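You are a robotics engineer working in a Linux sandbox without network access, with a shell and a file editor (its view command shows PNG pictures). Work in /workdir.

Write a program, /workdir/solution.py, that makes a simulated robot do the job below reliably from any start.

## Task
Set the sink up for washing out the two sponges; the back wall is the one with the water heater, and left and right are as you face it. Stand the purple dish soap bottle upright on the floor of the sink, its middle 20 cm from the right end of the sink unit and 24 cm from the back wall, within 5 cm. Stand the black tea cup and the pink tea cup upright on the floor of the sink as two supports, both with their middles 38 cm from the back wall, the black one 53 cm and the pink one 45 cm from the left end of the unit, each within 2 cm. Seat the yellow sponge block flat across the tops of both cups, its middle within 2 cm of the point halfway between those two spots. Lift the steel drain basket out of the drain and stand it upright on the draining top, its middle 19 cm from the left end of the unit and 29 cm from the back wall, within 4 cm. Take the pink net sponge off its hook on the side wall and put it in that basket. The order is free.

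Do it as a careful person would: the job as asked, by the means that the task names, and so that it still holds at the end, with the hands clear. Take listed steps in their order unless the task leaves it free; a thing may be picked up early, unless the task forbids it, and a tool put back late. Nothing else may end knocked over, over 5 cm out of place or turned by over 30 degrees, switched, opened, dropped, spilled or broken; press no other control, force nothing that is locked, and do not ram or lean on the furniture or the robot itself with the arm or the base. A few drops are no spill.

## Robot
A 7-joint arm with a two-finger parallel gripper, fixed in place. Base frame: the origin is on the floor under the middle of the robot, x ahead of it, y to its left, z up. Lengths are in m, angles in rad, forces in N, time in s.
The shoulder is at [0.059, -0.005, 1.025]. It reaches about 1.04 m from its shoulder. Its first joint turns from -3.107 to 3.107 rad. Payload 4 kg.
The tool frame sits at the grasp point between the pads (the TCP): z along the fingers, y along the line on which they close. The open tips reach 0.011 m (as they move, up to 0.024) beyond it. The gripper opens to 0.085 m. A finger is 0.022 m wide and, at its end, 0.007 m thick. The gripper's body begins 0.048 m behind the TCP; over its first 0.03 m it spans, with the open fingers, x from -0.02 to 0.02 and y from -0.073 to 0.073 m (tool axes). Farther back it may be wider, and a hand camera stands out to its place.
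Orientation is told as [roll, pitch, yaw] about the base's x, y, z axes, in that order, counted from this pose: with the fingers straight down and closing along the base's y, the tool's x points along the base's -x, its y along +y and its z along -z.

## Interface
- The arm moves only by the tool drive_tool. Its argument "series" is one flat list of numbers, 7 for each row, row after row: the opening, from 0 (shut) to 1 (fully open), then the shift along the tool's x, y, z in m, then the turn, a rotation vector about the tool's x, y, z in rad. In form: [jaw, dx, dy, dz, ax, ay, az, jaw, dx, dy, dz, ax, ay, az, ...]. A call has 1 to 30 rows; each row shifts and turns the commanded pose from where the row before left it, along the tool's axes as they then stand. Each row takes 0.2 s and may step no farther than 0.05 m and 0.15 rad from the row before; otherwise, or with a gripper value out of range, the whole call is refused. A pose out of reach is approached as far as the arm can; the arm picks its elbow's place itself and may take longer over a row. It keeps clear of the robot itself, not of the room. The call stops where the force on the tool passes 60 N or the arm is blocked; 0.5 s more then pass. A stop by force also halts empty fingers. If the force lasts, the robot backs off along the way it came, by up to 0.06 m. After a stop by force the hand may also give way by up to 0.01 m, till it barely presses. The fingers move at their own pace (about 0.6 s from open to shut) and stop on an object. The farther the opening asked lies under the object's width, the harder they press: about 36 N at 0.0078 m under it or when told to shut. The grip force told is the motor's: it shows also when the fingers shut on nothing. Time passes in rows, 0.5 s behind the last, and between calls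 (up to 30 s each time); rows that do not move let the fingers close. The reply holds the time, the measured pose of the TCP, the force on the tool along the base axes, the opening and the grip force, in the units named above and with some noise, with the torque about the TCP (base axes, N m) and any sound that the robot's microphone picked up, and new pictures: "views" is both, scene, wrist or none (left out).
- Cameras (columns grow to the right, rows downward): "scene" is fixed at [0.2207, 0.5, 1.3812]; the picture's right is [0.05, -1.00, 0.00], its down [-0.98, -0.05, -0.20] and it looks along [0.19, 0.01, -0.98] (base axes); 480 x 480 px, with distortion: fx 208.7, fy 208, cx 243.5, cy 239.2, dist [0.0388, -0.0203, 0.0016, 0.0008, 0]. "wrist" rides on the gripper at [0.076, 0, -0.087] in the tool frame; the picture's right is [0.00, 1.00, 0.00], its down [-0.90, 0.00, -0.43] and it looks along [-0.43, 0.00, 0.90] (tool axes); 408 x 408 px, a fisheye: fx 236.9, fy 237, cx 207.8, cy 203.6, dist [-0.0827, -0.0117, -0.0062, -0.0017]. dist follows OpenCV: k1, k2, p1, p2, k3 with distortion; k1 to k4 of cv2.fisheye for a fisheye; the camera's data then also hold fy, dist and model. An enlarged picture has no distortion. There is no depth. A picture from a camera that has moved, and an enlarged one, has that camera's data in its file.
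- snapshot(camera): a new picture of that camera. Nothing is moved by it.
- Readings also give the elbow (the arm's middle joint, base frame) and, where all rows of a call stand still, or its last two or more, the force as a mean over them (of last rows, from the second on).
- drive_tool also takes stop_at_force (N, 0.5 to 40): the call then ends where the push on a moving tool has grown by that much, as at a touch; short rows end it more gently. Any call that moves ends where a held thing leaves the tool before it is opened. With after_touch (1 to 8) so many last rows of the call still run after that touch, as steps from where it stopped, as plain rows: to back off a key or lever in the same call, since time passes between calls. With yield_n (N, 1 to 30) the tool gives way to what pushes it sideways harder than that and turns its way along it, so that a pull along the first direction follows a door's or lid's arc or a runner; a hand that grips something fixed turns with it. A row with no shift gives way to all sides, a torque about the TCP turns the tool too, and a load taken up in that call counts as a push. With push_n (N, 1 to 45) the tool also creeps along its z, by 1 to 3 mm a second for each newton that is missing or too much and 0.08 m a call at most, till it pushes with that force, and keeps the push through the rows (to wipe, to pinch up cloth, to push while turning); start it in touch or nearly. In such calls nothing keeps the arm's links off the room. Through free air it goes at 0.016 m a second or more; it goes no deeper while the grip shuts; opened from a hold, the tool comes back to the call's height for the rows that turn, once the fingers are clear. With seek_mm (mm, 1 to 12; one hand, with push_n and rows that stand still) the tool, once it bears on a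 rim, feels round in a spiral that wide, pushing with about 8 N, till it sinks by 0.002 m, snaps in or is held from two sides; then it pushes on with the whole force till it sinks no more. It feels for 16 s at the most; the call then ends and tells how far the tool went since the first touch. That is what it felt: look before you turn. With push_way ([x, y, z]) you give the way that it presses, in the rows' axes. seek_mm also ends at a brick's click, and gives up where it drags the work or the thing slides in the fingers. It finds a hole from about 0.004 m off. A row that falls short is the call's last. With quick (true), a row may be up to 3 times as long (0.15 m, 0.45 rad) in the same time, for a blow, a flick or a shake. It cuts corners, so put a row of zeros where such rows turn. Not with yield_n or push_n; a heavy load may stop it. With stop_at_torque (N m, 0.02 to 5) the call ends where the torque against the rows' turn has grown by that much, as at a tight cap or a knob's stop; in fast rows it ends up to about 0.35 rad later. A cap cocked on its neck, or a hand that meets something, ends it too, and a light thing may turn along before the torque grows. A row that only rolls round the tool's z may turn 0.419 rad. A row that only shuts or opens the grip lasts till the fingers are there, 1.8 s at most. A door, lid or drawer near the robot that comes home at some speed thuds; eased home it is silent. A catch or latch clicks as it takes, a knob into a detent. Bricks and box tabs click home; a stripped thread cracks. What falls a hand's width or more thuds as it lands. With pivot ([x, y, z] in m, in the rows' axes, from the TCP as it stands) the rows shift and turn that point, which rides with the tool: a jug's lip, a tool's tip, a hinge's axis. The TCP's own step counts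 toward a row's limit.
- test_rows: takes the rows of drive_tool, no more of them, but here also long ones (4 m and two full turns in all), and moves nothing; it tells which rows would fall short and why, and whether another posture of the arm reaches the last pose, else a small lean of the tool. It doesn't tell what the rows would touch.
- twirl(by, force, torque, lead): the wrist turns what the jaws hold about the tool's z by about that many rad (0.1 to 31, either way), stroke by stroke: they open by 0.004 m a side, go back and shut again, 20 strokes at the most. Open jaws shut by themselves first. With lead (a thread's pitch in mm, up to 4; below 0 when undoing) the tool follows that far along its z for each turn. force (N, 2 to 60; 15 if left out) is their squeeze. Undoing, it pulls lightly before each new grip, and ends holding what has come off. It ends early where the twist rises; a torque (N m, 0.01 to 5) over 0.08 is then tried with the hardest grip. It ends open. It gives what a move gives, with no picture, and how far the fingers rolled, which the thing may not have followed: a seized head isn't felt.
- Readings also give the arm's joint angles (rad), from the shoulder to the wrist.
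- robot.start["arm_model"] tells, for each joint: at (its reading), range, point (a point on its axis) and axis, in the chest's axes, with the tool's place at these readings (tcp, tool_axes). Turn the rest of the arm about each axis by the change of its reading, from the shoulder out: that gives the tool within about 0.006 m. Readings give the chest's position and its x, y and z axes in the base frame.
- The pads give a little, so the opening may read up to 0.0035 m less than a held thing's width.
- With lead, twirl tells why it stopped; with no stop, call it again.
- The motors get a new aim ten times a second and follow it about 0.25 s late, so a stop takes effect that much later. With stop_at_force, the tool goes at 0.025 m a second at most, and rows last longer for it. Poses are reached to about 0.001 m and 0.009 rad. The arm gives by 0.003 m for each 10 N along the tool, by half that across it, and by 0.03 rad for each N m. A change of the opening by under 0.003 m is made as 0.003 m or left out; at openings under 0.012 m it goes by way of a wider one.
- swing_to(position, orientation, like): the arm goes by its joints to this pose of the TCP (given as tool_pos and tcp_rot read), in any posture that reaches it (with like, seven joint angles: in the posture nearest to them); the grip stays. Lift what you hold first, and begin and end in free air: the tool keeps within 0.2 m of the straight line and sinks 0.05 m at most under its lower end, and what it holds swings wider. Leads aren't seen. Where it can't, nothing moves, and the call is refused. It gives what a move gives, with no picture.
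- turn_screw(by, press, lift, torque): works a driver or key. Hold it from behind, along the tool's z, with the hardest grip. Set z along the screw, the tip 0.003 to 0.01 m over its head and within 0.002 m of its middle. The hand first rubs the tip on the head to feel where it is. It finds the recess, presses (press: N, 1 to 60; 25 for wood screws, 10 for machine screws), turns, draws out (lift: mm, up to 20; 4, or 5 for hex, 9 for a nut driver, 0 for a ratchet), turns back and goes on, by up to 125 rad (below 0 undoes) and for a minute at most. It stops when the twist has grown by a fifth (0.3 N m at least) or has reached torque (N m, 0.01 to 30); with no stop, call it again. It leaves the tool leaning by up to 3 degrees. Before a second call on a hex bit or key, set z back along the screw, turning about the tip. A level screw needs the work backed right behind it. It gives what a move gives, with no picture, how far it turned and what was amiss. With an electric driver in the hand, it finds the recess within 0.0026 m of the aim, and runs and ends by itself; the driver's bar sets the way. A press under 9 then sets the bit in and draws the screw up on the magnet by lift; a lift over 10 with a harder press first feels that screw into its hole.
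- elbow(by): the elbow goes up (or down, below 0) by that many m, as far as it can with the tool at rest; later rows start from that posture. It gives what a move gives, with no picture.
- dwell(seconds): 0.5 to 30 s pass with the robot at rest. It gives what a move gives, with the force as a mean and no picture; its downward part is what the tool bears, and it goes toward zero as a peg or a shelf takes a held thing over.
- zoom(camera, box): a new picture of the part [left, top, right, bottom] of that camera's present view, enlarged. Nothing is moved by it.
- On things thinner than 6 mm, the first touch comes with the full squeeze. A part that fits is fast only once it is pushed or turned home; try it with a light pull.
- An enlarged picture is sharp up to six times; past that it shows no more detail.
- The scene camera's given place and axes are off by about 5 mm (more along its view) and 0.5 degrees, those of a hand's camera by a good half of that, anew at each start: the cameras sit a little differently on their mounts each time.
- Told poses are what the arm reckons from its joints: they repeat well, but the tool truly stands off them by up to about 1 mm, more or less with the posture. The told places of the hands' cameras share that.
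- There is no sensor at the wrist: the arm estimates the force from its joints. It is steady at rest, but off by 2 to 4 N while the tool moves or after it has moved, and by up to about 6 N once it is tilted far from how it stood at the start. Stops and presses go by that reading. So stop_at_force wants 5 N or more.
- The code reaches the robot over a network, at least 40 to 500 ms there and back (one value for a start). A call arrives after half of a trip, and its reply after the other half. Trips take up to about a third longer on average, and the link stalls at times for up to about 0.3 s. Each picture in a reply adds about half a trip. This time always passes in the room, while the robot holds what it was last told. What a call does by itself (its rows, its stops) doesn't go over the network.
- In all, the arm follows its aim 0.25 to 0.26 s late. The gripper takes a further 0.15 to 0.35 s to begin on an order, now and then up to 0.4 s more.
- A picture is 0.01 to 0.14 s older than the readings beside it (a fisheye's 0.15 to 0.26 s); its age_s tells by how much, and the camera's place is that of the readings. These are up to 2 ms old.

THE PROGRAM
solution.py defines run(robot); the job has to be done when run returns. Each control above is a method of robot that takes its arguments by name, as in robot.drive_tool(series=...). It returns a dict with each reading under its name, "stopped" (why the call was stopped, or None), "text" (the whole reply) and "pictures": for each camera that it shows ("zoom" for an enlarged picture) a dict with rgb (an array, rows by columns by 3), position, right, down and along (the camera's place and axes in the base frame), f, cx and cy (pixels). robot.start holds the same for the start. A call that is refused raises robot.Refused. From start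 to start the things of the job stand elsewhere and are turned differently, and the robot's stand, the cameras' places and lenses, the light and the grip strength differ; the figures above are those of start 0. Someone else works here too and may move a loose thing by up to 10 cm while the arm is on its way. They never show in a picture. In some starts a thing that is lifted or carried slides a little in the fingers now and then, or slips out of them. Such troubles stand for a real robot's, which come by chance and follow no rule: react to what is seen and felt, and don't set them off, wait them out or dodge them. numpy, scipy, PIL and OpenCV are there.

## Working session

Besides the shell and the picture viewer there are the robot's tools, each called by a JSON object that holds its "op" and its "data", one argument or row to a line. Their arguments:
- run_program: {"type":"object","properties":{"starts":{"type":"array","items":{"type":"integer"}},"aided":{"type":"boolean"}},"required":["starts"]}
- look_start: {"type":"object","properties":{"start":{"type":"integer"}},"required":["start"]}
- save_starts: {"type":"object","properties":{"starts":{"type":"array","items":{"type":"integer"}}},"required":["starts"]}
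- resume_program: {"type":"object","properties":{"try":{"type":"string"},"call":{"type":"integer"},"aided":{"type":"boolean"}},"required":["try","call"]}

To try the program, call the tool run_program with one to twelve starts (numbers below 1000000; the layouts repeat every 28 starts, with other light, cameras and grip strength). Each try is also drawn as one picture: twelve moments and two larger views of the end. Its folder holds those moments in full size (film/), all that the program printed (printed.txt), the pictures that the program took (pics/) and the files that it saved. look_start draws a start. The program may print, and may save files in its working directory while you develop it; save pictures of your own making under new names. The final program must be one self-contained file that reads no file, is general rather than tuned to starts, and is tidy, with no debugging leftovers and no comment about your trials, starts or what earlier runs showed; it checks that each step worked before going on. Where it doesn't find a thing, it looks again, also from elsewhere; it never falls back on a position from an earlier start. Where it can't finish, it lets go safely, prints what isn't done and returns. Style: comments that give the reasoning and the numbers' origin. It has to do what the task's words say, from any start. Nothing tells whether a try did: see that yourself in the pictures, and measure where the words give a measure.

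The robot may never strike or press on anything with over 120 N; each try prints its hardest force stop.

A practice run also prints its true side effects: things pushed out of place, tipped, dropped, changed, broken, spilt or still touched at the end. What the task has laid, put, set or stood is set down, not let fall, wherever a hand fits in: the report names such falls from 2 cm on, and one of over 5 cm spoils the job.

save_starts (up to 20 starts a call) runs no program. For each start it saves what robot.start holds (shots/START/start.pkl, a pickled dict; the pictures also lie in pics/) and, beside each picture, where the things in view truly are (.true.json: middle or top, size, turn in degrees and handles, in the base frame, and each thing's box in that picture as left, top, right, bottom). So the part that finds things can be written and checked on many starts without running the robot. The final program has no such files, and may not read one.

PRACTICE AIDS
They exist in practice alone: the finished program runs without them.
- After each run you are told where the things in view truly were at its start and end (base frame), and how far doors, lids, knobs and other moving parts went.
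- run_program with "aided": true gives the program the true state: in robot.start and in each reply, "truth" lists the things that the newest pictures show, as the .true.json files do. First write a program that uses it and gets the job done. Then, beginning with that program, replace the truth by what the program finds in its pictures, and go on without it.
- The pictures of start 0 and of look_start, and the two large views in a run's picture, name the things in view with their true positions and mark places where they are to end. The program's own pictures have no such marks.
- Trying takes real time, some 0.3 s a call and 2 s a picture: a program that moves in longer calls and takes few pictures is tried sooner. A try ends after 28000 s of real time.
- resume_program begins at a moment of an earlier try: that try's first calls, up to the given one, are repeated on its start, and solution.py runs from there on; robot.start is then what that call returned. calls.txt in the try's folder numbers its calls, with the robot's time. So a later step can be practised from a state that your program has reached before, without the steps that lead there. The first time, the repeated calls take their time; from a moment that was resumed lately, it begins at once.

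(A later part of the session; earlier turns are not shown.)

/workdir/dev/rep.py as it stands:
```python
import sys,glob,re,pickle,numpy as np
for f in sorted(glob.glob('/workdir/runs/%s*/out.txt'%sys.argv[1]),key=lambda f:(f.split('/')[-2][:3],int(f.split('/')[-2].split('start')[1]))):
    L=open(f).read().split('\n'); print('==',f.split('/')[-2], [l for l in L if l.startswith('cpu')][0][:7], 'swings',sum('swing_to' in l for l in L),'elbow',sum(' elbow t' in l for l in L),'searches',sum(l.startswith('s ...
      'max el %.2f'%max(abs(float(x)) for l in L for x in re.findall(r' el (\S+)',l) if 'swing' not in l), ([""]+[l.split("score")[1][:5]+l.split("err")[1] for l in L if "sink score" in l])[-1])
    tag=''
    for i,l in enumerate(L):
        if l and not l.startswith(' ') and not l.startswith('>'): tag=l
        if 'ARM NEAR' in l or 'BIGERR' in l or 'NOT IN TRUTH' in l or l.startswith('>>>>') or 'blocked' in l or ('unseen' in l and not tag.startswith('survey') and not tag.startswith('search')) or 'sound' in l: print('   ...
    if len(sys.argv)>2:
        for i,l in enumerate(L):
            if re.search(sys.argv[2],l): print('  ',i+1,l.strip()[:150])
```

{"op": "run_program", "data": {
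  "starts": [34,35,36,37,38,39,40,41],
  "aided": true
}}

```text
start 34: the program ran to its end; ended at 332 s after 169 calls; force stops 0; side effects: none; picture: runs/029_start34/film.png
truly, at the start (base frame, m): dish soap bottle middle [0.062, 0.704, 0.894], turned 132.0 degrees; sink bowl top [0.52, 0.314, 0.64], turned -45.0 degrees; tea cup middle [0.03, 0.631, 0.839], turned 157.0 degrees; tea cup middle [0.177, 0.53, 0.839], turned -45.0 degrees; kitchen sponge middle [0.551, 0.17, 0.655]; drain basket middle [0.556, 0.346, 0.588], turned -25.0 degrees; draining top top [0.163, 0.615, 0.8], turned -45.0 degrees; net sponge middle [0.698, 0.03, 1.163], turned -40.0 degrees; heater outlet lever middle [0.549, 0.373, 0.94], turned to 0.0 degrees (shut 0.0, open 70.0); heater outlet hose middle [0.518, 0.488, 0.988], turned to 0.0 degrees (shut 0.0, open 40.0); cold tap spout middle [0.711, 0.379, 0.922], turned to 0.0 degrees (shut 0.0, open 100.0)
truly, at the end (base frame, m): dish soap bottle middle [0.676, 0.257, 0.734], turned 56.0 degrees; sink bowl top [0.52, 0.314, 0.64], turned -45.0 degrees; tea cup middle [0.394, 0.341, 0.679], turned 177.0 degrees; tea cup middle [0.337, 0.398, 0.679], turned -45.0 degrees; kitchen sponge middle [0.364, 0.371, 0.733]; drain basket middle [0.215, 0.647, 0.838], turned 17.0 degrees; draining top top [0.163, 0.615, 0.8], turned -45.0 degrees; net sponge middle [0.23, 0.615, 0.876], turned 112.0 degrees; heater outlet lever middle [0.549, 0.373, 0.94], turned to 0.0 degrees (shut 0.0, open 70.0); heater outlet hose middle [0.518, 0.488, 0.988], turned to 0.0 degrees (shut 0.0, open 40.0); heater ignition button middle [0.487, 0.557, 1.093], slid to -0.0 (shut 0.0, open 0.005); heater temperature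 dial middle [0.497, 0.568, 1.093], turned to 100.0 degrees (shut 0.0, open 200.0); heater water valve middle [0.69, 0.505, 1.049], turned to 180.0 degrees (shut 0.0, open 180.0)
truly, parts that move: heater outlet lever turns from 0 (shut) to 70 (open) degrees: 0 at the start, 0 to 0 on the way, 0 at the end; heater outlet hose turns from 0 (shut) to 40 (open) degrees: 0 at the start, 0 to 0 on the way, 0 at the end; cold tap spout turns from 0 (shut) to 100 (open) degrees: 0 at the start, 0 to 0 on the way, 0 at the end; heater ignition button slides from 0 (shut) to 5 (open) mm: -0 at the start, -0 to -0 on the way, -0 at the end; heater temperature dial turns from 0 (shut) to 200 (open) degrees: 100 at the start, 100 to 100 on the way, 100 at the end; heater battery drawer slides from 0 (shut) to 85 (open) mm: 0 at the start, 0 to 0 on the way, 0 at the end; spare gas cock turns from 0 (shut) to 90 (open) degrees: 0 at the start, 0 to 0 on the way, 0 at the end; heater gas cock turns from 0 (shut) to 90 (open) degrees: 90 at the start, 90 to 90 on the way, 90 at the end
All is in place.

start 35: the program ran to its end; ended at 384 s after 163 calls; force stops 0; side effects: none; picture: runs/029_start35/film.png
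truly, at the start (base frame, m): dish soap bottle middle [0.116, 0.694, 0.894], turned -82.0 degrees; sink bowl top [0.485, 0.35, 0.64], turned -45.0 degrees; tea cup middle [0.013, 0.663, 0.839], turned -101.0 degrees; tea cup middle [0.141, 0.566, 0.839], turned -45.0 degrees; kitchen sponge middle [0.516, 0.205, 0.655]; drain basket middle [0.52, 0.382, 0.588], turned -25.0 degrees; draining top top [0.127, 0.651, 0.8], turned -45.0 degrees; net sponge middle [0.662, 0.066, 1.163], turned -40.0 degrees; heater outlet hose middle [0.483, 0.523, 0.988], turned to 0.0 degrees (shut 0.0, open 40.0); heater ignition button middle [0.451, 0.593, 1.093], slid to -0.0 (shut 0.0, open 0.005); heater outlet lever middle [0.513, 0.409, 0.94], turned to 0.0 degrees (shut 0.0, open 70.0); heater temperature dial middle [0.462, 0.604, 1.093], turned to 100.0 degrees (shut 0.0, open 200.0); heater battery drawer middle [0.392, 0.781, 1.076], slid to 0.0 (shut 0.0, open 0.085); heater water valve middle [0.655, 0.54, 1.049], turned to 180.0 degrees (shut 0.0, open 180.0)
truly, at the end (base frame, m): dish soap bottle middle [0.643, 0.291, 0.734], turned -121.0 degrees; sink bowl top [0.485, 0.35, 0.64], turned -45.0 degrees; tea cup middle [0.364, 0.373, 0.679], turned -94.0 degrees; tea cup middle [0.306, 0.43, 0.679], turned -47.0 degrees; kitchen sponge middle [0.331, 0.405, 0.733]; drain basket middle [0.184, 0.685, 0.838], turned 17.0 degrees; draining top top [0.127, 0.651, 0.8], turned -45.0 degrees; net sponge middle [0.196, 0.65, 0.876], turned 108.0 degrees; heater outlet lever middle [0.513, 0.409, 0.94], turned to 0.0 degrees (shut 0.0, open 70.0); heater outlet hose middle [0.483, 0.523, 0.988], turned to 0.0 degrees (shut 0.0, open 40.0); heater ignition button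 middle [0.451, 0.593, 1.093], slid to -0.0 (shut 0.0, open 0.005); heater temperature dial middle [0.462, 0.604, 1.093], turned to 100.0 degrees (shut 0.0, open 200.0); heater water valve middle [0.655, 0.54, 1.049], turned to 180.0 degrees (shut 0.0, open 180.0)
truly, parts that move: heater outlet hose turns from 0 (shut) to 40 (open) degrees: 0 at the start, 0 to 0 on the way, 0 at the end; heater ignition button slides from 0 (shut) to 5 (open) mm: -0 at the start, -0 to -0 on the way, -0 at the end; heater outlet lever turns from 0 (shut) to 70 (open) degrees: 0 at the start, 0 to 0 on the way, 0 at the end; heater temperature dial turns from 0 (shut) to 200 (open) degrees: 100 at the start, 100 to 100 on the way, 100 at the end; heater battery drawer slides from 0 (shut) to 85 (open) mm: 0 at the start, 0 to 0 on the way, 0 at the end; heater water valve turns from 0 (shut) to 180 (open) degrees: 180 at the start, 180 to 180 on the way, 180 at the end; cold tap spout turns from 0 (shut) to 100 (open) degrees: 0 at the start, 0 to 0 on the way, 0 at the end; spare gas cock turns from 0 (shut) to 90 (open) degrees: 0 at the start, 0 to 0 on the way, 0 at the end
All is in place.

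start 36: the program ran to its end; ended at 432 s after 201 calls; force stops 0; side effects: none; picture: runs/029_start36/film.png
truly, at the start (base frame, m): dish soap bottle middle [0.15, 0.59, 0.894], turned -76.0 degrees; sink bowl top [0.52, 0.243, 0.64], turned -45.0 degrees; tea cup middle [0.07, 0.537, 0.839], turned -45.0 degrees; tea cup middle [0.206, 0.413, 0.839], turned 66.0 degrees; kitchen sponge middle [0.551, 0.099, 0.655]; drain basket middle [0.556, 0.276, 0.588], turned -25.0 degrees; draining top top [0.162, 0.545, 0.8], turned -45.0 degrees; net sponge middle [0.698, -0.04, 1.163], turned -40.0 degrees; heater outlet lever middle [0.549, 0.303, 0.94], turned to 0.0 degrees (shut 0.0, open 70.0); heater outlet hose middle [0.518, 0.417, 0.988], turned to 0.0 degrees (shut 0.0, open 40.0); heater ignition button middle [0.486, 0.487, 1.093], slid to -0.0 (shut 0.0, open 0.005); cold tap spout middle [0.711, 0.309, 0.922], turned to 0.0 degrees (shut 0.0, open 100.0); heater temperature dial middle [0.497, 0.497, 1.093], turned to 100.0 degrees (shut 0.0, open 200.0); heater water valve middle [0.69, 0.434, 1.049], turned to 180.0 degrees (shut 0.0, open 180.0); cold tap handle middle [0.728, 0.396, 1.042], turned to 0.0 degrees (shut 0.0, open 150.0); heater capacity slider middle [0.494, 0.541, 1.018], slid to 0.032 (shut 0.0, open 0.032)
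truly, at the end (base frame, m): dish soap bottle middle [0.674, 0.186, 0.734], turned -118.0 degrees; sink bowl top [0.52, 0.243, 0.64], turned -45.0 degrees; tea cup middle [0.394, 0.27, 0.679], turned -44.0 degrees; tea cup middle [0.336, 0.329, 0.679], turned 73.0 degrees; kitchen sponge middle [0.363, 0.303, 0.733]; drain basket middle [0.216, 0.578, 0.838], turned 16.0 degrees; draining top top [0.162, 0.545, 0.8], turned -45.0 degrees; net sponge middle [0.231, 0.547, 0.876], turned 110.0 degrees; heater outlet lever middle [0.549, 0.303, 0.94], turned to 0.0 degrees (shut 0.0, open 70.0); heater outlet hose middle [0.518, 0.417, 0.988], turned to 0.0 degrees (shut 0.0, open 40.0); heater ignition button middle [0.486, 0.487, 1.093], slid to -0.0 (shut 0.0, open 0.005); heater temperature dial middle [0.497, 0.497, 1.093], turned to 100.0 degrees (shut 0.0, open 200.0); heater water valve middle [0.69, 0.434, 1.049], turned to 180.0 degrees (shut 0.0, open 180.0)
truly, parts that move: heater outlet lever turns from 0 (shut) to 70 (open) degrees: 0 at the start, 0 to 0 on the way, 0 at the end; heater outlet hose turns from 0 (shut) to 40 (open) degrees: 0 at the start, 0 to 0 on the way, 0 at the end; heater ignition button slides from 0 (shut) to 5 (open) mm: -0 at the start, -0 to -0 on the way, -0 at the end; cold tap spout turns from 0 (shut) to 100 (open) degrees: 0 at the start, 0 to 0 on the way, 0 at the end; heater temperature dial turns from 0 (shut) to 200 (open) degrees: 100 at the start, 100 to 100 on the way, 100 at the end; heater water valve turns from 0 (shut) to 180 (open) degrees: 180 at the start, 180 to 180 on the way, 180 at the end; cold tap handle turns from 0 (shut) to 150 (open) degrees: 0 at the start, 0 to 0 on the way, 0 at the end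; heater capacity slider slides from 0 (shut) to 32 (open) mm: 32 at the start, 32 to 32 on the way, 32 at the end
soap bottle: the arm fell short
All is in place.

start 37: the program ran to its end; ended at 307 s after 164 calls; force stops 0; side effects: none; picture: runs/029_start37/film.png
truly, at the start (base frame, m): dish soap bottle middle [0.241, 0.685, 0.894], turned -73.0 degrees; sink bowl top [0.556, 0.35, 0.64], turned -45.0 degrees; tea cup middle [0.064, 0.675, 0.839], turned 17.0 degrees; tea cup middle [0.212, 0.566, 0.839], turned -45.0 degrees; kitchen sponge middle [0.587, 0.205, 0.655]; drain basket middle [0.591, 0.382, 0.588], turned -25.0 degrees; draining top top [0.198, 0.651, 0.8], turned -45.0 degrees; net sponge middle [0.733, 0.066, 1.163], turned -40.0 degrees; heater ignition button middle [0.522, 0.593, 1.093], slid to -0.0 (shut 0.0, open 0.005)
truly, at the end (base frame, m): dish soap bottle middle [0.714, 0.292, 0.734], turned -121.0 degrees; sink bowl top [0.556, 0.35, 0.64], turned -45.0 degrees; tea cup middle [0.431, 0.378, 0.679], turned 12.0 degrees; tea cup middle [0.374, 0.434, 0.679], turned -43.0 degrees; kitchen sponge middle [0.403, 0.405, 0.733]; drain basket middle [0.262, 0.682, 0.838], turned 15.0 degrees; draining top top [0.198, 0.651, 0.8], turned -45.0 degrees; net sponge middle [0.273, 0.647, 0.876], turned 106.0 degrees; heater outlet lever middle [0.584, 0.409, 0.94], turned to 0.0 degrees (shut 0.0, open 70.0); heater outlet hose middle [0.553, 0.523, 0.988], turned to 0.0 degrees (shut 0.0, open 40.0); heater ignition button middle [0.522, 0.593, 1.093], slid to -0.0 (shut 0.0, open 0.005); heater temperature dial middle [0.532, 0.604, 1.093], turned to 100.0 degrees (shut 0.0, open 200.0);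 heater capacity slider middle [0.529, 0.647, 1.018], slid to 0.032 (shut 0.0, open 0.032); heater water valve middle [0.725, 0.541, 1.049], turned to 180.0 degrees (shut 0.0, open 180.0)
truly, parts that move: heater ignition button slides from 0 (shut) to 5 (open) mm: -0 at the start, -0 to -0 on the way, -0 at the end; heater outlet lever turns from 0 (shut) to 70 (open) degrees: 0 at the start, 0 to 0 on the way, 0 at the end; heater outlet hose turns from 0 (shut) to 40 (open) degrees: 0 at the start, 0 to 0 on the way, 0 at the end; heater temperature dial turns from 0 (shut) to 200 (open) degrees: 100 at the start, 100 to 100 on the way, 100 at the end; heater capacity slider slides from 0 (shut) to 32 (open) mm: 32 at the start, 32 to 32 on the way, 32 at the end; cold tap spout turns from 0 (shut) to 100 (open) degrees: 0 at the start, 0 to 0 on the way, 0 at the end; heater battery drawer slides from 0 (shut) to 85 (open) mm: 0 at the start, 0 to 0 on the way, 0 at the end; spare gas cock turns from 0 (shut) to 90 (open) degrees: 0 at the start, 0 to 0 on the way, 0 at the end
All is in place.

start 38: the program ran to its end; ended at 312 s after 166 calls; force stops 0; side effects: none; picture: runs/029_start38/film.png
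truly, at the start (base frame, m): dish soap bottle middle [0.141, 0.676, 0.894], turned -37.0 degrees; sink bowl top [0.485, 0.279, 0.64], turned -45.0 degrees; tea cup middle [0.075, 0.547, 0.839], turned 133.0 degrees; tea cup middle [0.179, 0.463, 0.839], turned -52.0 degrees; kitchen sponge middle [0.516, 0.135, 0.655]; drain basket middle [0.52, 0.311, 0.588], turned -25.0 degrees; draining top top [0.127, 0.58, 0.8], turned -45.0 degrees; net sponge middle [0.662, -0.005, 1.163], turned -40.0 degrees; heater outlet lever middle [0.513, 0.338, 0.94], turned to 0.0 degrees (shut 0.0, open 70.0); heater outlet hose middle [0.483, 0.453, 0.988], turned to 0.0 degrees (shut 0.0, open 40.0); cold tap spout middle [0.675, 0.344, 0.922], turned to 0.0 degrees (shut 0.0, open 100.0); cold tap handle middle [0.693, 0.432, 1.042], turned to 0.0 degrees (shut 0.0, open 150.0); heater water valve middle [0.655, 0.47, 1.049], turned to 180.0 degrees (shut 0.0, open 180.0); heater ignition button middle [0.451, 0.522, 1.093], slid to -0.0 (shut 0.0, open 0.005); heater temperature dial middle [0.462, 0.533, 1.093], turned to 100.0 degrees (shut 0.0, open 200.0)
truly, at the end (base frame, m): dish soap bottle middle [0.644, 0.223, 0.734], turned -34.0 degrees; sink bowl top [0.485, 0.279, 0.64], turned -45.0 degrees; tea cup middle [0.36, 0.303, 0.679], turned 125.0 degrees; tea cup middle [0.305, 0.36, 0.679], turned -51.0 degrees; kitchen sponge middle [0.33, 0.335, 0.733]; drain basket middle [0.186, 0.612, 0.838], turned 14.0 degrees; draining top top [0.127, 0.58, 0.8], turned -45.0 degrees; net sponge middle [0.2, 0.58, 0.876], turned 110.0 degrees; heater outlet lever middle [0.513, 0.338, 0.94], turned to 0.0 degrees (shut 0.0, open 70.0); heater outlet hose middle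 [0.483, 0.453, 0.988], turned to 0.0 degrees (shut 0.0, open 40.0); heater ignition button middle [0.451, 0.522, 1.093], slid to -0.0 (shut 0.0, open 0.005); heater temperature dial middle [0.462, 0.533, 1.093], turned to 100.0 degrees (shut 0.0, open 200.0); heater water valve middle [0.655, 0.47, 1.049], turned to 180.0 degrees (shut 0.0, open 180.0)
truly, parts that move: heater outlet lever turns from 0 (shut) to 70 (open) degrees: 0 at the start, 0 to 0 on the way, 0 at the end; heater outlet hose turns from 0 (shut) to 40 (open) degrees: 0 at the start, 0 to 0 on the way, 0 at the end; cold tap spout turns from 0 (shut) to 100 (open) degrees: 0 at the start, 0 to 0 on the way, 0 at the end; cold tap handle turns from 0 (shut) to 150 (open) degrees: 0 at the start, 0 to 0 on the way, 0 at the end; heater water valve turns from 0 (shut) to 180 (open) degrees: 180 at the start, 180 to 180 on the way, 180 at the end; heater ignition button slides from 0 (shut) to 5 (open) mm: -0 at the start, -0 to -0 on the way, -0 at the end; heater temperature dial turns from 0 (shut) to 200 (open) degrees: 100 at the start, 100 to 100 on the way, 100 at the end; heater battery drawer slides from 0 (shut) to 85 (open) mm: 0 at the start, 0 to 0 on the way, 0 at the end
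All is in place.

start 39: the program ran to its end; ended at 326 s after 170 calls; force stops 0; side effects: none; picture: runs/029_start39/film.png
truly, at the start (base frame, m): dish soap bottle middle [0.165, 0.711, 0.894], turned 10.0 degrees; sink bowl top [0.591, 0.314, 0.64], turned -45.0 degrees; tea cup middle [0.167, 0.585, 0.839], turned 46.0 degrees; tea cup middle [0.273, 0.525, 0.839], turned -174.0 degrees; kitchen sponge middle [0.622, 0.17, 0.655]; drain basket middle [0.626, 0.347, 0.588], turned -25.0 degrees; draining top top [0.233, 0.615, 0.8], turned -45.0 degrees; heater outlet lever middle [0.619, 0.374, 0.94], turned to 0.0 degrees (shut 0.0, open 70.0); heater outlet hose middle [0.589, 0.488, 0.988], turned to 0.0 degrees (shut 0.0, open 40.0); heater ignition button middle [0.557, 0.558, 1.093], slid to -0.0 (shut 0.0, open 0.005); heater temperature dial middle [0.568, 0.568, 1.093], turned to 100.0 degrees (shut 0.0, open 200.0); cold tap spout middle [0.782, 0.38, 0.922], turned to 0.0 degrees (shut 0.0, open 100.0)
truly, at the end (base frame, m): dish soap bottle middle [0.753, 0.258, 0.734], turned -26.0 degrees; sink bowl top [0.591, 0.314, 0.64], turned -45.0 degrees; tea cup middle [0.473, 0.34, 0.679], turned 47.0 degrees; tea cup middle [0.415, 0.397, 0.679], turned -174.0 degrees; kitchen sponge middle [0.438, 0.374, 0.733]; drain basket middle [0.292, 0.647, 0.838], turned 19.0 degrees; draining top top [0.233, 0.615, 0.8], turned -45.0 degrees; net sponge middle [0.308, 0.617, 0.876], turned 111.0 degrees; heater outlet lever middle [0.619, 0.374, 0.94], turned to 0.0 degrees (shut 0.0, open 70.0); heater outlet hose middle [0.589, 0.488, 0.988], turned to 0.0 degrees (shut 0.0, open 40.0); heater ignition button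 middle [0.557, 0.558, 1.093], slid to -0.0 (shut 0.0, open 0.005); heater temperature dial middle [0.568, 0.568, 1.093], turned to 100.0 degrees (shut 0.0, open 200.0); heater capacity slider middle [0.565, 0.612, 1.018], slid to 0.032 (shut 0.0, open 0.032); heater water valve middle [0.761, 0.505, 1.049], turned to 180.0 degrees (shut 0.0, open 180.0); cold tap spout middle [0.782, 0.38, 0.922], turned to 0.0 degrees (shut 0.0, open 100.0)
truly, parts that move: heater outlet lever turns from 0 (shut) to 70 (open) degrees: 0 at the start, 0 to 0 on the way, 0 at the end; heater outlet hose turns from 0 (shut) to 40 (open) degrees: 0 at the start, 0 to 0 on the way, 0 at the end; heater ignition button slides from 0 (shut) to 5 (open) mm: -0 at the start, -0 to -0 on the way, -0 at the end; heater temperature dial turns from 0 (shut) to 200 (open) degrees: 100 at the start, 100 to 100 on the way, 100 at the end; cold tap spout turns from 0 (shut) to 100 (open) degrees: 0 at the start, 0 to 0 on the way, 0 at the end; heater capacity slider slides from 0 (shut) to 32 (open) mm: 32 at the start, 32 to 32 on the way, 32 at the end; heater battery drawer slides from 0 (shut) to 85 (open) mm: 0 at the start, 0 to 0 on the way, 0 at the end; spare gas cock turns from 0 (shut) to 90 (open) degrees: 0 at the start, 0 to 0 on the way, 0 at the end
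All is in place.

start 40: the program ran to its end; ended at 322 s after 163 calls; force stops 0; side effects: none; picture: runs/029_start40/film.png
truly, at the start (base frame, m): dish soap bottle middle [0.143, 0.74, 0.894], turned -2.0 degrees; sink bowl top [0.52, 0.314, 0.64], turned -45.0 degrees; tea cup middle [0.025, 0.66, 0.839], turned -134.0 degrees; tea cup middle [0.195, 0.494, 0.839], turned -100.0 degrees; kitchen sponge middle [0.551, 0.17, 0.655]; drain basket middle [0.556, 0.347, 0.588], turned -25.0 degrees; draining top top [0.162, 0.615, 0.8], turned -45.0 degrees; net sponge middle [0.697, 0.031, 1.163], turned -40.0 degrees; heater outlet lever middle [0.549, 0.374, 0.94], turned to 0.0 degrees (shut 0.0, open 70.0); heater outlet hose middle [0.518, 0.488, 0.988], turned to 0.0 degrees (shut 0.0, open 40.0); heater ignition button middle [0.486, 0.557, 1.093], slid to -0.0 (shut 0.0, open 0.005); heater temperature dial middle [0.497, 0.568, 1.093], turned to 100.0 degrees (shut 0.0, open 200.0); cold tap spout middle [0.711, 0.38, 0.922], turned to 0.0 degrees (shut 0.0, open 100.0); heater water valve middle [0.69, 0.505, 1.049], turned to 180.0 degrees (shut 0.0, open 180.0); cold tap handle middle [0.728, 0.467, 1.042], turned to 0.0 degrees (shut 0.0, open 150.0); heater capacity slider middle [0.494, 0.612, 1.018], slid to 0.032 (shut 0.0, open 0.032)
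truly, at the end (base frame, m): dish soap bottle middle [0.682, 0.254, 0.734], turned -24.0 degrees; sink bowl top [0.52, 0.314, 0.64], turned -45.0 degrees; tea cup middle [0.401, 0.338, 0.679], turned -141.0 degrees; tea cup middle [0.344, 0.393, 0.679], turned -106.0 degrees; kitchen sponge middle [0.367, 0.369, 0.733]; drain basket middle [0.22, 0.645, 0.838], turned 16.0 degrees; draining top top [0.162, 0.615, 0.8], turned -45.0 degrees; net sponge middle [0.234, 0.614, 0.876], turned 109.0 degrees; heater outlet lever middle [0.549, 0.374, 0.94], turned to 0.0 degrees (shut 0.0, open 70.0); heater outlet hose middle [0.518, 0.488, 0.988], turned to 0.0 degrees (shut 0.0, open 40.0); heater ignition button middle [0.486, 0.557, 1.093], slid to -0.0 (shut 0.0, open 0.005); heater temperature dial middle [0.497, 0.568, 1.093], turned to 100.0 degrees (shut 0.0, open 200.0); heater water valve middle [0.69, 0.505, 1.049], turned to 180.0 degrees (shut 0.0, open 180.0); cold tap spout middle [0.711, 0.38, 0.922], turned to 0.0 degrees (shut 0.0, open 100.0)
truly, parts that move: heater outlet lever turns from 0 (shut) to 70 (open) degrees: 0 at the start, 0 to 0 on the way, 0 at the end; heater outlet hose turns from 0 (shut) to 40 (open) degrees: 0 at the start, 0 to 0 on the way, 0 at the end; heater ignition button slides from 0 (shut) to 5 (open) mm: -0 at the start, -0 to -0 on the way, -0 at the end; heater temperature dial turns from 0 (shut) to 200 (open) degrees: 100 at the start, 100 to 100 on the way, 100 at the end; cold tap spout turns from 0 (shut) to 100 (open) degrees: 0 at the start, 0 to 0 on the way, 0 at the end; heater water valve turns from 0 (shut) to 180 (open) degrees: 180 at the start, 180 to 180 on the way, 180 at the end; cold tap handle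 turns from 0 (shut) to 150 (open) degrees: 0 at the start, 0 to 0 on the way, 0 at the end; heater capacity slider slides from 0 (shut) to 32 (open) mm: 32 at the start, 32 to 32 on the way, 32 at the end
All is in place.

start 41: the program ran to its end; ended at 675 s after 281 calls; force stops 0; side effects: none; picture: runs/029_start41/film.png
truly, at the start (base frame, m): dish soap bottle middle [0.155, 0.613, 0.894], turned 27.0 degrees; sink bowl top [0.52, 0.314, 0.64], turned -45.0 degrees; tea cup middle [0.058, 0.646, 0.839], turned -161.0 degrees; tea cup middle [0.177, 0.53, 0.839], turned -45.0 degrees; kitchen sponge middle [0.551, 0.17, 0.655]; drain basket middle [0.556, 0.347, 0.588], turned -25.0 degrees; net sponge middle [0.697, 0.031, 1.163], turned -40.0 degrees; heater outlet lever middle [0.549, 0.374, 0.94], turned to 0.0 degrees (shut 0.0, open 70.0); cold tap spout middle [0.711, 0.38, 0.922], turned to 0.0 degrees (shut 0.0, open 100.0)
truly, at the end (base frame, m): dish soap bottle middle [0.675, 0.258, 0.734], turned -27.0 degrees; sink bowl top [0.52, 0.314, 0.64], turned -45.0 degrees; tea cup middle [0.398, 0.336, 0.679], turned -168.0 degrees; tea cup middle [0.337, 0.401, 0.679], turned -27.0 degrees; kitchen sponge middle [0.363, 0.375, 0.733]; drain basket middle [0.222, 0.654, 0.838], turned 13.0 degrees; draining top top [0.162, 0.615, 0.8], turned -45.0 degrees; net sponge middle [0.229, 0.62, 0.877], turned 107.0 degrees; heater outlet lever middle [0.549, 0.374, 0.94], turned to 0.0 degrees (shut 0.0, open 70.0); heater outlet hose middle [0.518, 0.488, 0.988], turned to 0.0 degrees (shut 0.0, open 40.0); heater ignition button middle [0.486, 0.557, 1.093], slid to -0.0 (shut 0.0, open 0.005); heater temperature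 dial middle [0.497, 0.568, 1.093], turned to 100.0 degrees (shut 0.0, open 200.0); heater capacity slider middle [0.494, 0.612, 1.018], slid to 0.032 (shut 0.0, open 0.032); heater water valve middle [0.69, 0.505, 1.049], turned to 180.0 degrees (shut 0.0, open 180.0)
truly, parts that move: heater outlet lever turns from 0 (shut) to 70 (open) degrees: 0 at the start, 0 to 0 on the way, 0 at the end; cold tap spout turns from 0 (shut) to 100 (open) degrees: 0 at the start, 0 to 0 on the way, 0 at the end; heater outlet hose turns from 0 (shut) to 40 (open) degrees: 0 at the start, 0 to 0 on the way, 0 at the end; heater ignition button slides from 0 (shut) to 5 (open) mm: -0 at the start, -0 to -0 on the way, -0 at the end; heater temperature dial turns from 0 (shut) to 200 (open) degrees: 100 at the start, 100 to 100 on the way, 100 at the end; heater capacity slider slides from 0 (shut) to 32 (open) mm: 32 at the start, 32 to 32 on the way, 32 at the end; heater battery drawer slides from 0 (shut) to 85 (open) mm: 0 at the start, 0 to 0 on the way, 0 at the end; spare gas cock turns from 0 (shut) to 90 (open) degrees: 0 at the start, 0 to 0 on the way, 0 at the end
pink cup: it slipped out of the fingers
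All is in place.
```

```bash
cd /workdir; python dev/rep.py 029 | head -60; ls runs/029_start41; cat runs/029_start41/printed.txt | head
```

```text
== 029_start34 cpu 20. swings 1 elbow 10 searches 0 close_ins 6 max el 0.18  0.73 [-3.  1.]
   294 survey  | >>>> All is in place.
== 029_start35 cpu 20. swings 1 elbow 6 searches 0 close_ins 6 max el 0.16  0.72 [1. 2.]
   43 close_in soap bottle | unseen pink cup scores [0.] [0.31 0.28 0.14]
   247 close_in yellow sponge | unseen black cup scores [0.28] [0.32 0.28 0.19]
   293 survey  | >>>> All is in place.
== 029_start36 cpu 24. swings 1 elbow 21 searches 1 close_ins 6 max el 0.27  0.73 [-6.  2.]
   42 pick soap bottle | unseen black cup scores [0.] [0.41 0.36 0.31]
   48 pick soap bottle | >>>> soap bottle: the arm fell short
   91 close_in soap bottle | unseen pink cup scores [0.25] [0.32 0.18 0.17]
   96 close_in soap bottle | unseen pink cup scores [0.] [0.32 0.16 0.16]
   101 close_in soap bottle | unseen pink cup scores [0.] [0.3  0.21 0.2 ]
   298 close_in yellow sponge | unseen black cup scores [0.25] [0.31 0.29 0.16]
   303 close_in yellow sponge | unseen black cup scores [0.] [0.31 0.22 0.13]
   307 close_in yellow sponge | unseen black cup scores [0.] [0.32 0.15]
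   348 survey  | >>>> All is in place.
== 029_start37 cpu 20. swings 1 elbow 7 searches 0 close_ins 6 max el 0.18  0.71 [-0.  2.]
   88 close_in pink cup | unseen black cup scores [0.33] [0.26 0.2  0.09]
   247 close_in yellow sponge | unseen black cup scores [0.25] [0.32 0.23 0.11]
   293 survey  | >>>> All is in place.
== 029_start38 cpu 21. swings 1 elbow 10 searches 0 close_ins 6 max el 0.16  0.68 [-2. -0.]
   35 close_in soap bottle | unseen pink cup scores [0.] [0.41 0.31 0.31]
   244 close_in yellow sponge | unseen black cup scores [0.26] [0.31 0.24 0.15]
   291 survey  | >>>> All is in place.
== 029_start39 cpu 22. swings 1 elbow 8 searches 1 close_ins 8 max el 0.20  0.71 [2. 7.]
   32 pick soap bottle | ARM NEAR 0.043 elbow [-0.15 -0.23  1.22] wrist [-0.27  0.05  1.15]
   36 close_in soap bottle | unseen pink cup scores [0.] [0.43 0.26 0.24]
   39 close_in soap bottle | ARM NEAR 0.043 elbow [-0.15 -0.23  1.22] wrist [-0.27  0.05  1.15]
   44 close_in soap bottle | unseen pink cup scores [0.12] [0.36 0.3  0.18]
   49 close_in soap bottle | unseen black cup scores [0.31] [0.23 0.22 0.21]
   88 close_in pink cup | unseen pink cup scores [0.19] [0.14 0.11 0.1 ]
   172 close_in drain basket | unseen black cup scores [0.] [0.39 0.19 0.06]
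   177 close_in drain basket | unseen black cup scores [0.] [0.32 0.11 0.05]
   264 close_in yellow sponge | unseen black cup scores [0.28] [0.33 0.19 0.1 ]
   269 close_in yellow sponge | unseen black cup scores [0.] [0.33 0.24 0.1 ]
   311 survey  | >>>> All is in place.
== 029_start40 cpu 19. swings 1 elbow 8 searches 0 close_ins 6 max el 0.16  0.72 [1. 4.]
   63 let_go soap bottle | ARM NEAR 0.059 elbow [ 0.12 -0.34  1.31] wrist [ 0.25 -0.18  1.07]
   73 close_in pink cup | unseen black cup scores [0.32] [0.25 0.24 0.2 ]
   80 close_in pink cup | unseen black cup scores [0.23] [0.35 0.24 0.1 ]
   239 close_in yellow sponge | unseen black cup scores [0.27] [0.32 0.22 0.19]
   247 close_in yellow sponge | unseen black cup scores [0.] [0.32 0.15]
   286 survey  | >>>> All is in place.
== 029_start41 cpu 38. swings 2 elbow 21 searches 3 close_ins 10 max el 0.22  0.73 [-5.  2.]
   63 close_in soap bottle | unseen pink cup scores [0.32] [0.17 0.15 0.15]
   120 set_down pink cup | >>>> pink cup: it slipped out of the fingers
   158 search pink cup | at pink cup [-0.239 -0.104  0.64 ] 24.0 tilt 0 scores [0.] [0.49 0.39 0.34] err [   7.   -7. -169.] 0 BIGERR
   169 close_in pink cup | unseen pink cup scores [0.13] [ 0.34 -0.02 -0.02]
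   173 search pink cup | #104 drive_tool t=279 [-0.26  -0.137  0.867 93.402 22.289 -0.653]  el 0.07 stopped in row 7: the arm was blocked (forearm on the r
   184 search pink cup | at pink cup [-0.173 -0.087  0.668] 161.0 tilt 87 scores [0.11] [0.77 0.66 0.27] err [ -8. -31.  40.] 0 BIGERR
   190 search pink cup | at pink cup [-0.18  -0.094  0.668] 157.0 tilt 87 scores [0.08] [0.74 0.6  0.32] err [-16. -37.  40.] 0 BIGERR
   197 close_in pink cup | unseen pink cup scores [0.66] [0.66 0.48 0.48]
   203 search pink cup | at pink cup [-0.172 -0.09   0.668] 157.0 tilt 87 scores [0.73] [0.73 0.59 0.59] err [ -8. -33.  40.] 0 BIGERR
   206 search pink cup | at pink cup [-0.175 -0.086  0.668] 160.0 tilt 87 scores [0.82] [0.82 0.66 0.66] err [-10. -29.  40.] 0 BIGERR
   211 close_in pink cup | at pink cup [-0.181 -0.09   0.668] 157.0 tilt 87 scores [0.63] [0.63 0.49 0.49] err [-17. -34.  40.] 0 BIGERR
   215 close_in pink cup | at pink cup [-0.178 -0.089  0.668] 160.0 tilt 87 scores [0.58] [0.49 0.46 0.42] err [-13. -32.  40.] 0 BIGERR
   219 close_in pink cup | at pink cup [-0.18  -0.088  0.668] 157.0 tilt 87 scores [0.6] [0.39 0.37 0.36] err [-15. -31.  40.] 0 BIGERR
   425 close_in yellow sponge | unseen black cup scores [0.27] [0.32 0.3  0.23]
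   433 close_in yellow sponge | unseen black cup scores [0.] [0.31 0.15]
   472 survey  | >>>> All is in place.
calls.txt
film
film.png
log.pkl
out.txt
pics
printed.txt
solution.py
pink cup: it slipped out of the fingers
All is in place.
```

```bash
cd /workdir; sed -n 88,262p runs/029_start41/out.txt | grep -v "unseen" | cut -c1-215 | sed 's/drive_tool //; s/gap //' | head -120; grep -n "104" runs/029_start41/calls.txt | head -3 | cut -c1-400
```

```text
  #51 t=135 [  0.173   0.009   0.838 108.121  40.222  -0.19 ] 0.0853 0.1 F [-1.1  0.3  1. ] q [ 0.1  0.8  0.1  1.7 -1.3  0.7  2.1] el 0.01 
  #52 look 11 move:soap bottle
   at soap bottle [0.15  0.072 0.64 ] 14.0 tilt 0 scores [0.59] [0.59] err [-4.  2.  0.] -4
move pink cup
pick pink cup
  #53 t=139 [ -0.002  -0.029   0.877 128.97   35.294  -0.249] 0.0853 0.0 F [-0.1 -0.5  0.8] q [ 0.3  0.6  0.1  1.9 -1.   0.7  2. ] el 0.01 
  #54 t=143 [ -0.354  -0.098   0.941 172.816  25.21    0.161] 0.0853 0.2 F [ 0.2 -0.6  1.4] q [ 1.1  0.5 -0.   1.7 -0.5  0.9  1.5] el -0.00 
close_in pink cup
  #55 look 12 close_in:pink cup
   at pink cup [-0.394 -0.096  0.8  ] 8.0 tilt 0 scores [0.79] [0.79 0.25 0.25] err [-4. -2.  0.] 0
   at black cup [-0.562 -0.098  0.8  ] -15.0 tilt 0 scores [0.56] [0.56 0.26 0.16] err [-5. -0.  0.] 0
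  #56 t=147 [ -0.373  -0.099   0.9   172.886  25.096  -0.268] 0.0853 0.1 F [-0.3 -0.4  2.3] q [ 1.1  0.5 -0.   1.7 -0.6  0.7  1.5] el -0.01 
  #57 look 13 close_in:pink cup
   at pink cup [-0.394 -0.096  0.8  ] 8.0 tilt 0 scores [0.72] [0.72 0.2  0.17] err [-4. -2.  0.] 0
   at black cup [-0.562 -0.098  0.8  ] -15.0 tilt 0 scores [0.51] [0.51 0.2  0.2 ] err [-5. -0.  0.] 0
  #58 t=150 [ -0.392  -0.097   0.86  173.318  24.523   0.108] 0.0853 0.0 F [-0.3 -0.8  0. ] q [ 1.1  0.6 -0.   1.7 -0.6  0.7  1.5] el -0.01 
  #59 look 14 close_in:pink cup
   at pink cup [-0.392 -0.096  0.8  ] 8.0 tilt 0 scores [0.6] [0.22 0.14 0.13] err [-2. -2.  0.] 0
   at black cup [-0.562 -0.098  0.8  ] -15.0 tilt 0 scores [0.38] [0.3  0.09 0.09] err [-5. -0.  0.] 0
  #60 t=153 [ -0.392  -0.097   0.86  173.465  24.924  -0.   ] 0.064 27.5 F [-1.1 -1.2  2.7] q [ 1.1  0.6 -0.1  1.7 -0.6  0.7  1.5] el -0.01 
  #61 look 15 pick:pink cup
lift pink cup
  #62 t=156 [ -0.392  -0.097   0.901 173.49   24.809   0.107] 0.0556 3.5 F [-1.  -2.3  2.8] q [ 1.1  0.6 -0.   1.7 -0.6  0.8  1.5] el -0.01 
  #63 look 16 lift:pink cup
      held truth: centre-tcp [-0.1644 -0.     -0.0616] tilt 0 yaw -161.0 [0.8, 0.878]
      held truth: centre-tcp [-0.0004 -0.0004 -0.0616] tilt 0 yaw -52.0 [0.8, 0.878]
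   slide [  0.  -0. -25.]
set_down pink cup
  #64 t=157 [ -0.391  -0.097   0.9   173.42   24.866   0.054] 0.0196 2.5 F [ 0.7 -0.6  0.4] q [ 1.1  0.6 -0.   1.7 -0.6  0.8  1.5] el -0.01 stopped in row 1: the held thing left the tool; the commande
  #65 t=161 [ -0.391  -0.096   0.864 173.408  24.809  -0.   ] 0.0 22.4 F [-0.2 -0.7  2.9] q [ 1.1  0.6 -0.1  1.7 -0.6  0.7  1.5] el -0.02 stopped in row 17: the force on the tool changed by as much as
  #66 t=170 [ -0.391  -0.096   0.87  173.427  24.695  -0.161] 0.0276 0.1 F [ 0.6 -2.5  7.8] q [ 1.1  0.6 -0.1  1.7 -0.6  0.7  1.5] el -0.02 
  #67 t=172 [ -0.354  -0.101   0.946 173.268  24.981  -0.107] 0.0276 0.0 F [-0.1 -1.5 -1. ] q [ 1.   0.5 -0.   1.7 -0.5  0.9  1.5] el -0.01 
>>>> pink cup: it slipped out of the fingers
search pink cup
  #68 t=175 [ -0.32   -0.167   1.013 135.107  29.908   0.104] 0.0276 0.1 F [0.  0.  0.8] q [ 1.2  0.1  0.1  2.1 -0.4  0.6  0.7] el -0.00 
  #69 look 17 search:pink cup
  #70 t=179 [ -0.356  -0.182   1.013 112.529  29.908  -0.104] 0.0276 0.0 F [-1.1 -2.7  0.1] q [ 1.7  0.1  0.3  2.   0.3  0.5 -0.5] el 0.00 
  #71 t=183 [-0.391 -0.196  1.012 90.1   30.023 -0.   ] 0.0276 0.1 F [ 0.2 -0.2 -0.6] q [ 1.6  0.2 -0.2  1.9  0.7  0.9 -1.4] el -0.02 
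  #72 look 18 search:pink cup
  #73 t=189 [-0.051 -0.21   1.04  89.824 26.7    0.265] 0.0276 0.0 F [-0.7 -0.7  0.1] q [ 1.2 -0.3  0.5  2.2  0.1  0.7 -0. ] el -0.06 
  #74 look 19 search:pink cup
  #75 t=193 [ -0.33   -0.121   1.07  140.099  30.023  -0.26 ] 0.0276 0.1 F [-0.6 -1.3  0.6] q [ 1.6  0.1  0.5  1.8 -0.5  0.8  0.8] el 0.02 
  #76 look 20 search:pink cup
  #77 t=199 [-0.12  -0.11   1.11  75.359 48.988 -0.213] 0.0276 0.0 F [-1.6  1.9  1.2] q [ 0.8 -0.1 -0.3  2.1  0.8  0.6 -1.2] el 0.02 
  #78 t=202 [-0.014 -0.106  1.129 42.299 58.385  0.252] 0.0276 0.1 F [ 0.7 -0.5 -0.3] q [ 0.8  0.  -0.4  2.   1.2  1.1 -1.9] el -0.01 
  #79 t=205 [ 0.089 -0.099  1.15  10.041 68.24  -0.245] 0.0276 0.1 F [-1.4 -0.4  0.4] q [ 0.8  0.4 -0.3  1.7  1.3  1.5 -2.1] el -0.03 
  #80 look 21 search:pink cup
  #81 t=210 [-0.146 -0.14   1.097 72.515 49.217 -0.085] 0.0276 0.1 F [-1.3 -1.1  0.2] q [ 0.9 -0.1 -0.4  2.2  0.9  0.7 -1.4] el 0.03 
  #82 t=214 [ -0.264  -0.159   1.07  103.924  39.305  -0.096] 0.028 0.1 F [-1.1 -0.4  0.9] q [ 1.1 -0.1 -0.2  2.1  0.3  0.5 -0.5] el 0.01 
  #83 t=218 [ -0.382  -0.179   1.042 135.015  30.08   -0.208] 0.028 0.0 F [-0.8  0.3  1. ] q [ 1.2  0.1 -0.1  1.9 -0.1  0.6  0.3] el -0.01 
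  #84 look 22 search:pink cup
  #85 t=221 [ -0.431  -0.2     1.043 112.434  30.31    0.156] 0.028 0.0 F [-0.4 -0.4  0.7] q [ 1.7  0.1  0.   1.9  0.4  0.7 -0.8] el -0.00 
  #86 t=226 [-0.48  -0.22   1.042 89.783 29.679 -0.104] 0.028 0.1 F [ 1.4 -0.9 -0.5] q [ 1.5  0.4 -0.6  1.6  0.8  1.2 -1.6] el -0.06 
  #87 look 23 search:pink cup
  #88 t=231 [ -0.351   0.001   1.043 135.401  30.023  -0.26 ] 0.028 0.0 F [ 0.1 -1.3  0. ] q [ 0.5  0.6 -1.1  1.5  0.6  0.9 -0. ] el -0.15 
  #89 elbow t=235 [ -0.351   0.001   1.043 135.161  30.195  -0.104] 0.028 0.0 F [ 0.8 -1.2  0.1] q [ 1.   0.4 -0.2  1.5 -0.2  0.8  0.6] el -0.02 
  #90 look 24 search:pink cup
  #91 t=240 [-0.45  -0.04   1.042 89.985 29.966 -0.   ] 0.028 0.0 F [-0.8 -0.2  1. ] q [ 1.7  0.5  0.2  1.4  0.3  0.9 -0.9] el 0.02 
  #92 look 25 search:pink cup
  #93 t=245 [-0.248 -0.099  0.883 45.112 30.023 -0.   ] 0.028 0.1 F [ 0.5 -0.6 -0.3] q [ 1.7  0.6  0.4  1.9  0.5  0.7 -1.8] el 0.05 
  #94 look 26 search:pink cup
   at pink cup [-0.239 -0.104  0.64 ] 24.0 tilt 0 scores [0.] [0.49 0.39 0.34] err [   7.   -7. -169.] 0 BIGERR
move pink cup
pick pink cup
  #95 t=252 [ -0.215  -0.091   0.852 117.54   24.307   3.229] 0.028 0.1 F [ 0.2 -1.7  0.8] q [ 0.5  0.6 -0.6  2.1  0.6  0.2 -0.2] el -0.10 
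  #96 elbow t=256 [ -0.215  -0.09    0.852 117.495  24.539   3.494] 0.028 0.1 F [ 0.2 -0.8  0.7] q [ 0.8  0.5 -0.1  2.1 -0.7  0.2  1. ] el -0.02 
  #97 t=258 [ -0.202  -0.092   0.827 141.154  29.402   2.4  ] 0.028 0.0 F [ 0.1 -1.   1.1] q [ 0.4  0.7 -0.5  2.1 -0.6  0.2  1.5] el -0.10 
  #98 elbow t=261 [ -0.202  -0.092   0.827 141.289  29.632   2.449] 0.028 0.0 F [ 0.2 -1.5  0.4] q [ 0.7  0.6 -0.1  2.1 -1.2  0.4  2. ] el -0.02 
  #99 t=264 [ -0.19   -0.094   0.799 165.098  34.094   1.31 ] 0.028 0.1 F [ 1.  -0.6 -0.4] q [ 0.5  0.7 -0.1  1.9 -0.9  0.7  2.3] el -0.03 
  #100 t=267 [ -0.178  -0.095   0.773 189.237  39.992  -0.095] 0.028 0.0 F [ 0.  -0.6 -1.4] q [ 0.5  0.9 -0.1  1.7 -0.7  1.   2.5] el -0.03 
close_in pink cup
  #101 look 27 close_in:pink cup
  #102 t=270 [ -0.179  -0.095   0.773 189.268  40.165  -0.286] 0.028 0.1 F [ 1.9 -0.6 -1.9] q [ 0.5  0.9 -0.1  1.7 -0.7  1.   2.5] el -0.03 
search pink cup
  #103 t=275 [ -0.247  -0.126   0.854 117.644  20.629   1.425] 0.028 0.1 F [ 0.2 -1.9  0. ] q [ 1.3  0.4  0.4  2.2 -0.9  0.3  1. ] el 0.05 
  #104 t=279 [-0.26  -0.137  0.867 93.402 22.289 -0.653] 0.0364 0.1 F [ 2.1 -1.1  0.8] q [ 1.7  0.4  0.6  2.2 -0.3  0.3 -0.1] el 0.07 stopped in row 7: the arm was blocked (forearm on the robot's body
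  #105 t=281 [ -0.224  -0.148   0.938 122.226  14.783  -0.56 ] 0.0853 0.0 F [ 0.3 -1.4  1.2] q [ 1.3  0.2  0.3  2.  -0.2  0.7  0.5] el 0.02  heard: thud
  #106 t=283 [ -0.186  -0.159   1.008 151.448   7.62   -0.228] 0.0853 0.1 F [ 0.3 -0.5  0.9] q [ 1.1  0.2  0.2  1.8 -0.2  1.1  1. ] el 0.02 
  #107 t=286 [ -0.151  -0.171   1.08  179.997  -0.115  -0.   ] 0.0853 0.1 F [ 1.1 -0.5 -0.1] q [ 1.1  0.2  0.2  1.6 -0.   1.4  1.5] el 0.01 
  #108 look 28 search:pink cup
   at drain basket [0.006 0.054 0.549] 20.0 tilt 0 scores [0.5] [0.5  0.18 0.17] err [-1.  6.  0.] -0
   at yellow sponge [ 0.128 -0.076  0.64 ] 0.0 tilt 0 scores [0.65] [0.65 0.16 0.15] err [-1.  4.  0.] -1
  #109 t=291 [ -0.23   -0.172   0.968 112.417  14.725   0.224] 0.0853 0.0 F [-0.3  0.   1.7] q [ 1.3  0.1  0.3  2.  -0.1  0.7  0.2] el 0.01 
  #110 t=297 [-0.309 -0.174  0.852 44.83  30.08   0.208] 0.0853 0.0 F [-0.9 -0.6  2.3] q [ 1.7  0.6  0.1  1.9  0.7  0.8 -2.2] el 0.01 
  #111 look 29 search:pink cup
   at pink cup [-0.173 -0.087  0.668] 161.0 tilt 87 scores [0.11] [0.77 0.66 0.27] err [ -8. -31.  40.] 0 BIGERR
  #112 t=302 [ -0.224  -0.134   0.872 112.18   20.398  -0.494] 0.0853 0.0 F [-0.3 -1.2  1.5] q [ 0.6  0.4 -0.5  2.2  0.6  0.3 -0.5] el -0.07 
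  #113 t=305 [ -0.182  -0.118   0.863 146.338  25.21   -0.107] 0.0853 0.1 F [-0.2 -0.4  0.9] q [-0.   0.7 -1.1  2.1  0.7  0.5  0.3] el -0.19 
  #114 elbow t=309 [ -0.182  -0.119   0.864 146.338  25.21   -0.107] 0.0853 0.0 F [0.7 0.2 2.3] q [ 0.5  0.5 -0.2  2.1 -0.7  0.4  1.6] el -0.04 
  #115 t=312 [ -0.139  -0.103   0.852 180.074  30.023   0.26 ] 0.0853 0.1 F [-0.2 -0.3  0.4] q [ 0.3  0.7 -0.3  1.8 -0.4  0.9  2.1] el -0.05 
  #116 look 30 search:pink cup
   at pink cup [-0.18  -0.094  0.668] 157.0 tilt 87 scores [0.08] [0.74 0.6  0.32] err [-16. -37.  40.] 0 BIGERR
  #117 t=316 [ -0.147  -0.071   0.81  123.539  14.381   0.28 ] 0.0853 0.0 F [ 1.  -0.4  1.3] q [ 0.9  0.6  0.1  1.9 -0.5  0.4  1.1] el 0.02 
  #118 t=319 [-0.153 -0.055  0.789 95.365  5.73  -0.114] 0.0853 0.0 F [0.2 0.  2.2] q [ 1.2  0.7  0.5  1.8 -0.6  0.6  0.5] el 0.08 
  #119 t=322 [-0.156 -0.038  0.769 67.011 -1.891 -0.115] 0.0853 0.0 F [ 0.4 -1.8  0.4] q [ 1.3  0.9  0.6  1.6 -0.6  0.9  0. ] el 0.11 
  #120 elbow t=324 [-0.156 -0.038  0.77  67.067 -1.891  0.   ] 0.0853 0.1 F [ 0.3 -1.   1. ] q [ 1.   0.8  0.2  1.6 -0.2  0.8 -0.3] el 0.03 
close_in pink cup
  #121 look 31 close_in:pink cup
  #122 t=325 [-0.156 -0.039  0.769 67.067 -1.891  0.   ] 0.0853 0.1 F [ 0.2 -1.   1.1] q [ 1.   0.8  0.2  1.6 -0.2  0.8 -0.3] el 0.03 
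search pink cup
  #123 t=330 [-0.265 -0.058  0.843 -0.178 30.309  0.104] 0.0853 0.0 F [-0.2 -1.   0.1] q [ 1.8  1.   0.9  1.3 -0.2  1.3 -1.9] el 0.14 
  #124 elbow t=332 [-0.265 -0.057  0.843 -0.147 30.195  0.208] 0.0853 0.1 F [ 0.6 -2.5 -1. ] q [ 1.5  0.9  0.2  1.3  0.3  1.3 -2.2] el 0.03 
  #125 look 32 search:pink cup
   at pink cup [-0.172 -0.09   0.668] 157.0 tilt 87 scores [0.73] [0.73 0.59 0.59] err [ -8. -33.  40.] 0 BIGERR
  #126 t=336 [-0.236 -0.129  0.843 44.94  29.679  0.   ] 0.0853 0.1 F [-0.3 -0.3  0.6] q [ 1.6  0.6  0.2  2.   0.7  0.6 -2.1] el 0.03 
  #127 look 33 search:pink cup
   at pink cup [-0.175 -0.086  0.668] 160.0 tilt 87 scores [0.82] [0.82 0.66 0.66] err [-10. -29.  40.] 0 BIGERR
  #128 t=340 [-0.195 -0.079  0.806 57.405 14.095  0.168] 0.0853 0.0 F [0.  0.6 1.3] q [ 1.   0.6 -0.1  1.9  0.6  0.5 -1.4] el -0.03 
  #129 t=342 [-0.154 -0.03   0.769 70.163 -2.406 -0.115] 0.0853 0.0 F [ 0.3 -3.2  1.8] q [ 0.6  0.9 -0.4  1.5  0.4  0.9 -0.8] el -0.08 
close_in pink cup
  #130 look 34 close_in:pink cup
   at pink cup [-0.181 -0.09   0.668] 157.0 tilt 87 scores [0.63] [0.63 0.49 0.49] err [-17. -34.  40.] 0 BIGERR
   at drain basket [0.006 0.054 0.549] 20.0 tilt 0 scores [0.75] [0.75 0.28 0.17] err [-1.  6.  0.] -0
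  #131 t=346 [-0.158 -0.035  0.722 67.071 -2.005 -0.229] 0.0853 0.1 F [ 1.1 -0.9  0.8] q [ 0.7  1.  -0.4  1.5  0.5  0.7 -0.9] el -0.08 
  #132 look 35 close_in:pink cup
   at pink cup [-0.178 -0.089  0.668] 160.0 tilt 87 scores [0.58] [0.49 0.46 0.42] err [-13. -32.  40.] 0 BIGERR
   at drain basket [0.006 0.054 0.549] 20.0 tilt 0 scores [0.61] [0.6  0.23 0.17] err [-1.  6.  0.] -0
  #133 t=349 [-0.158 -0.035  0.678 69.645 -1.891 -0.   ] 0.0853 0.1 F [ 1.6 -0.2  0.2] q [ 0.7  1.  -0.4  1.5  0.5  0.7 -0.8] el -0.08 
  #134 look 36 close_in:pink cup
   at pink cup [-0.18  -0.088  0.668] 157.0 tilt 87 scores [0.6] [0.39 0.37 0.36] err [-15. -31.  40.] 0 BIGERR
36:36 104.6 s drive_tool
104:104 278.6 s drive_tool
```

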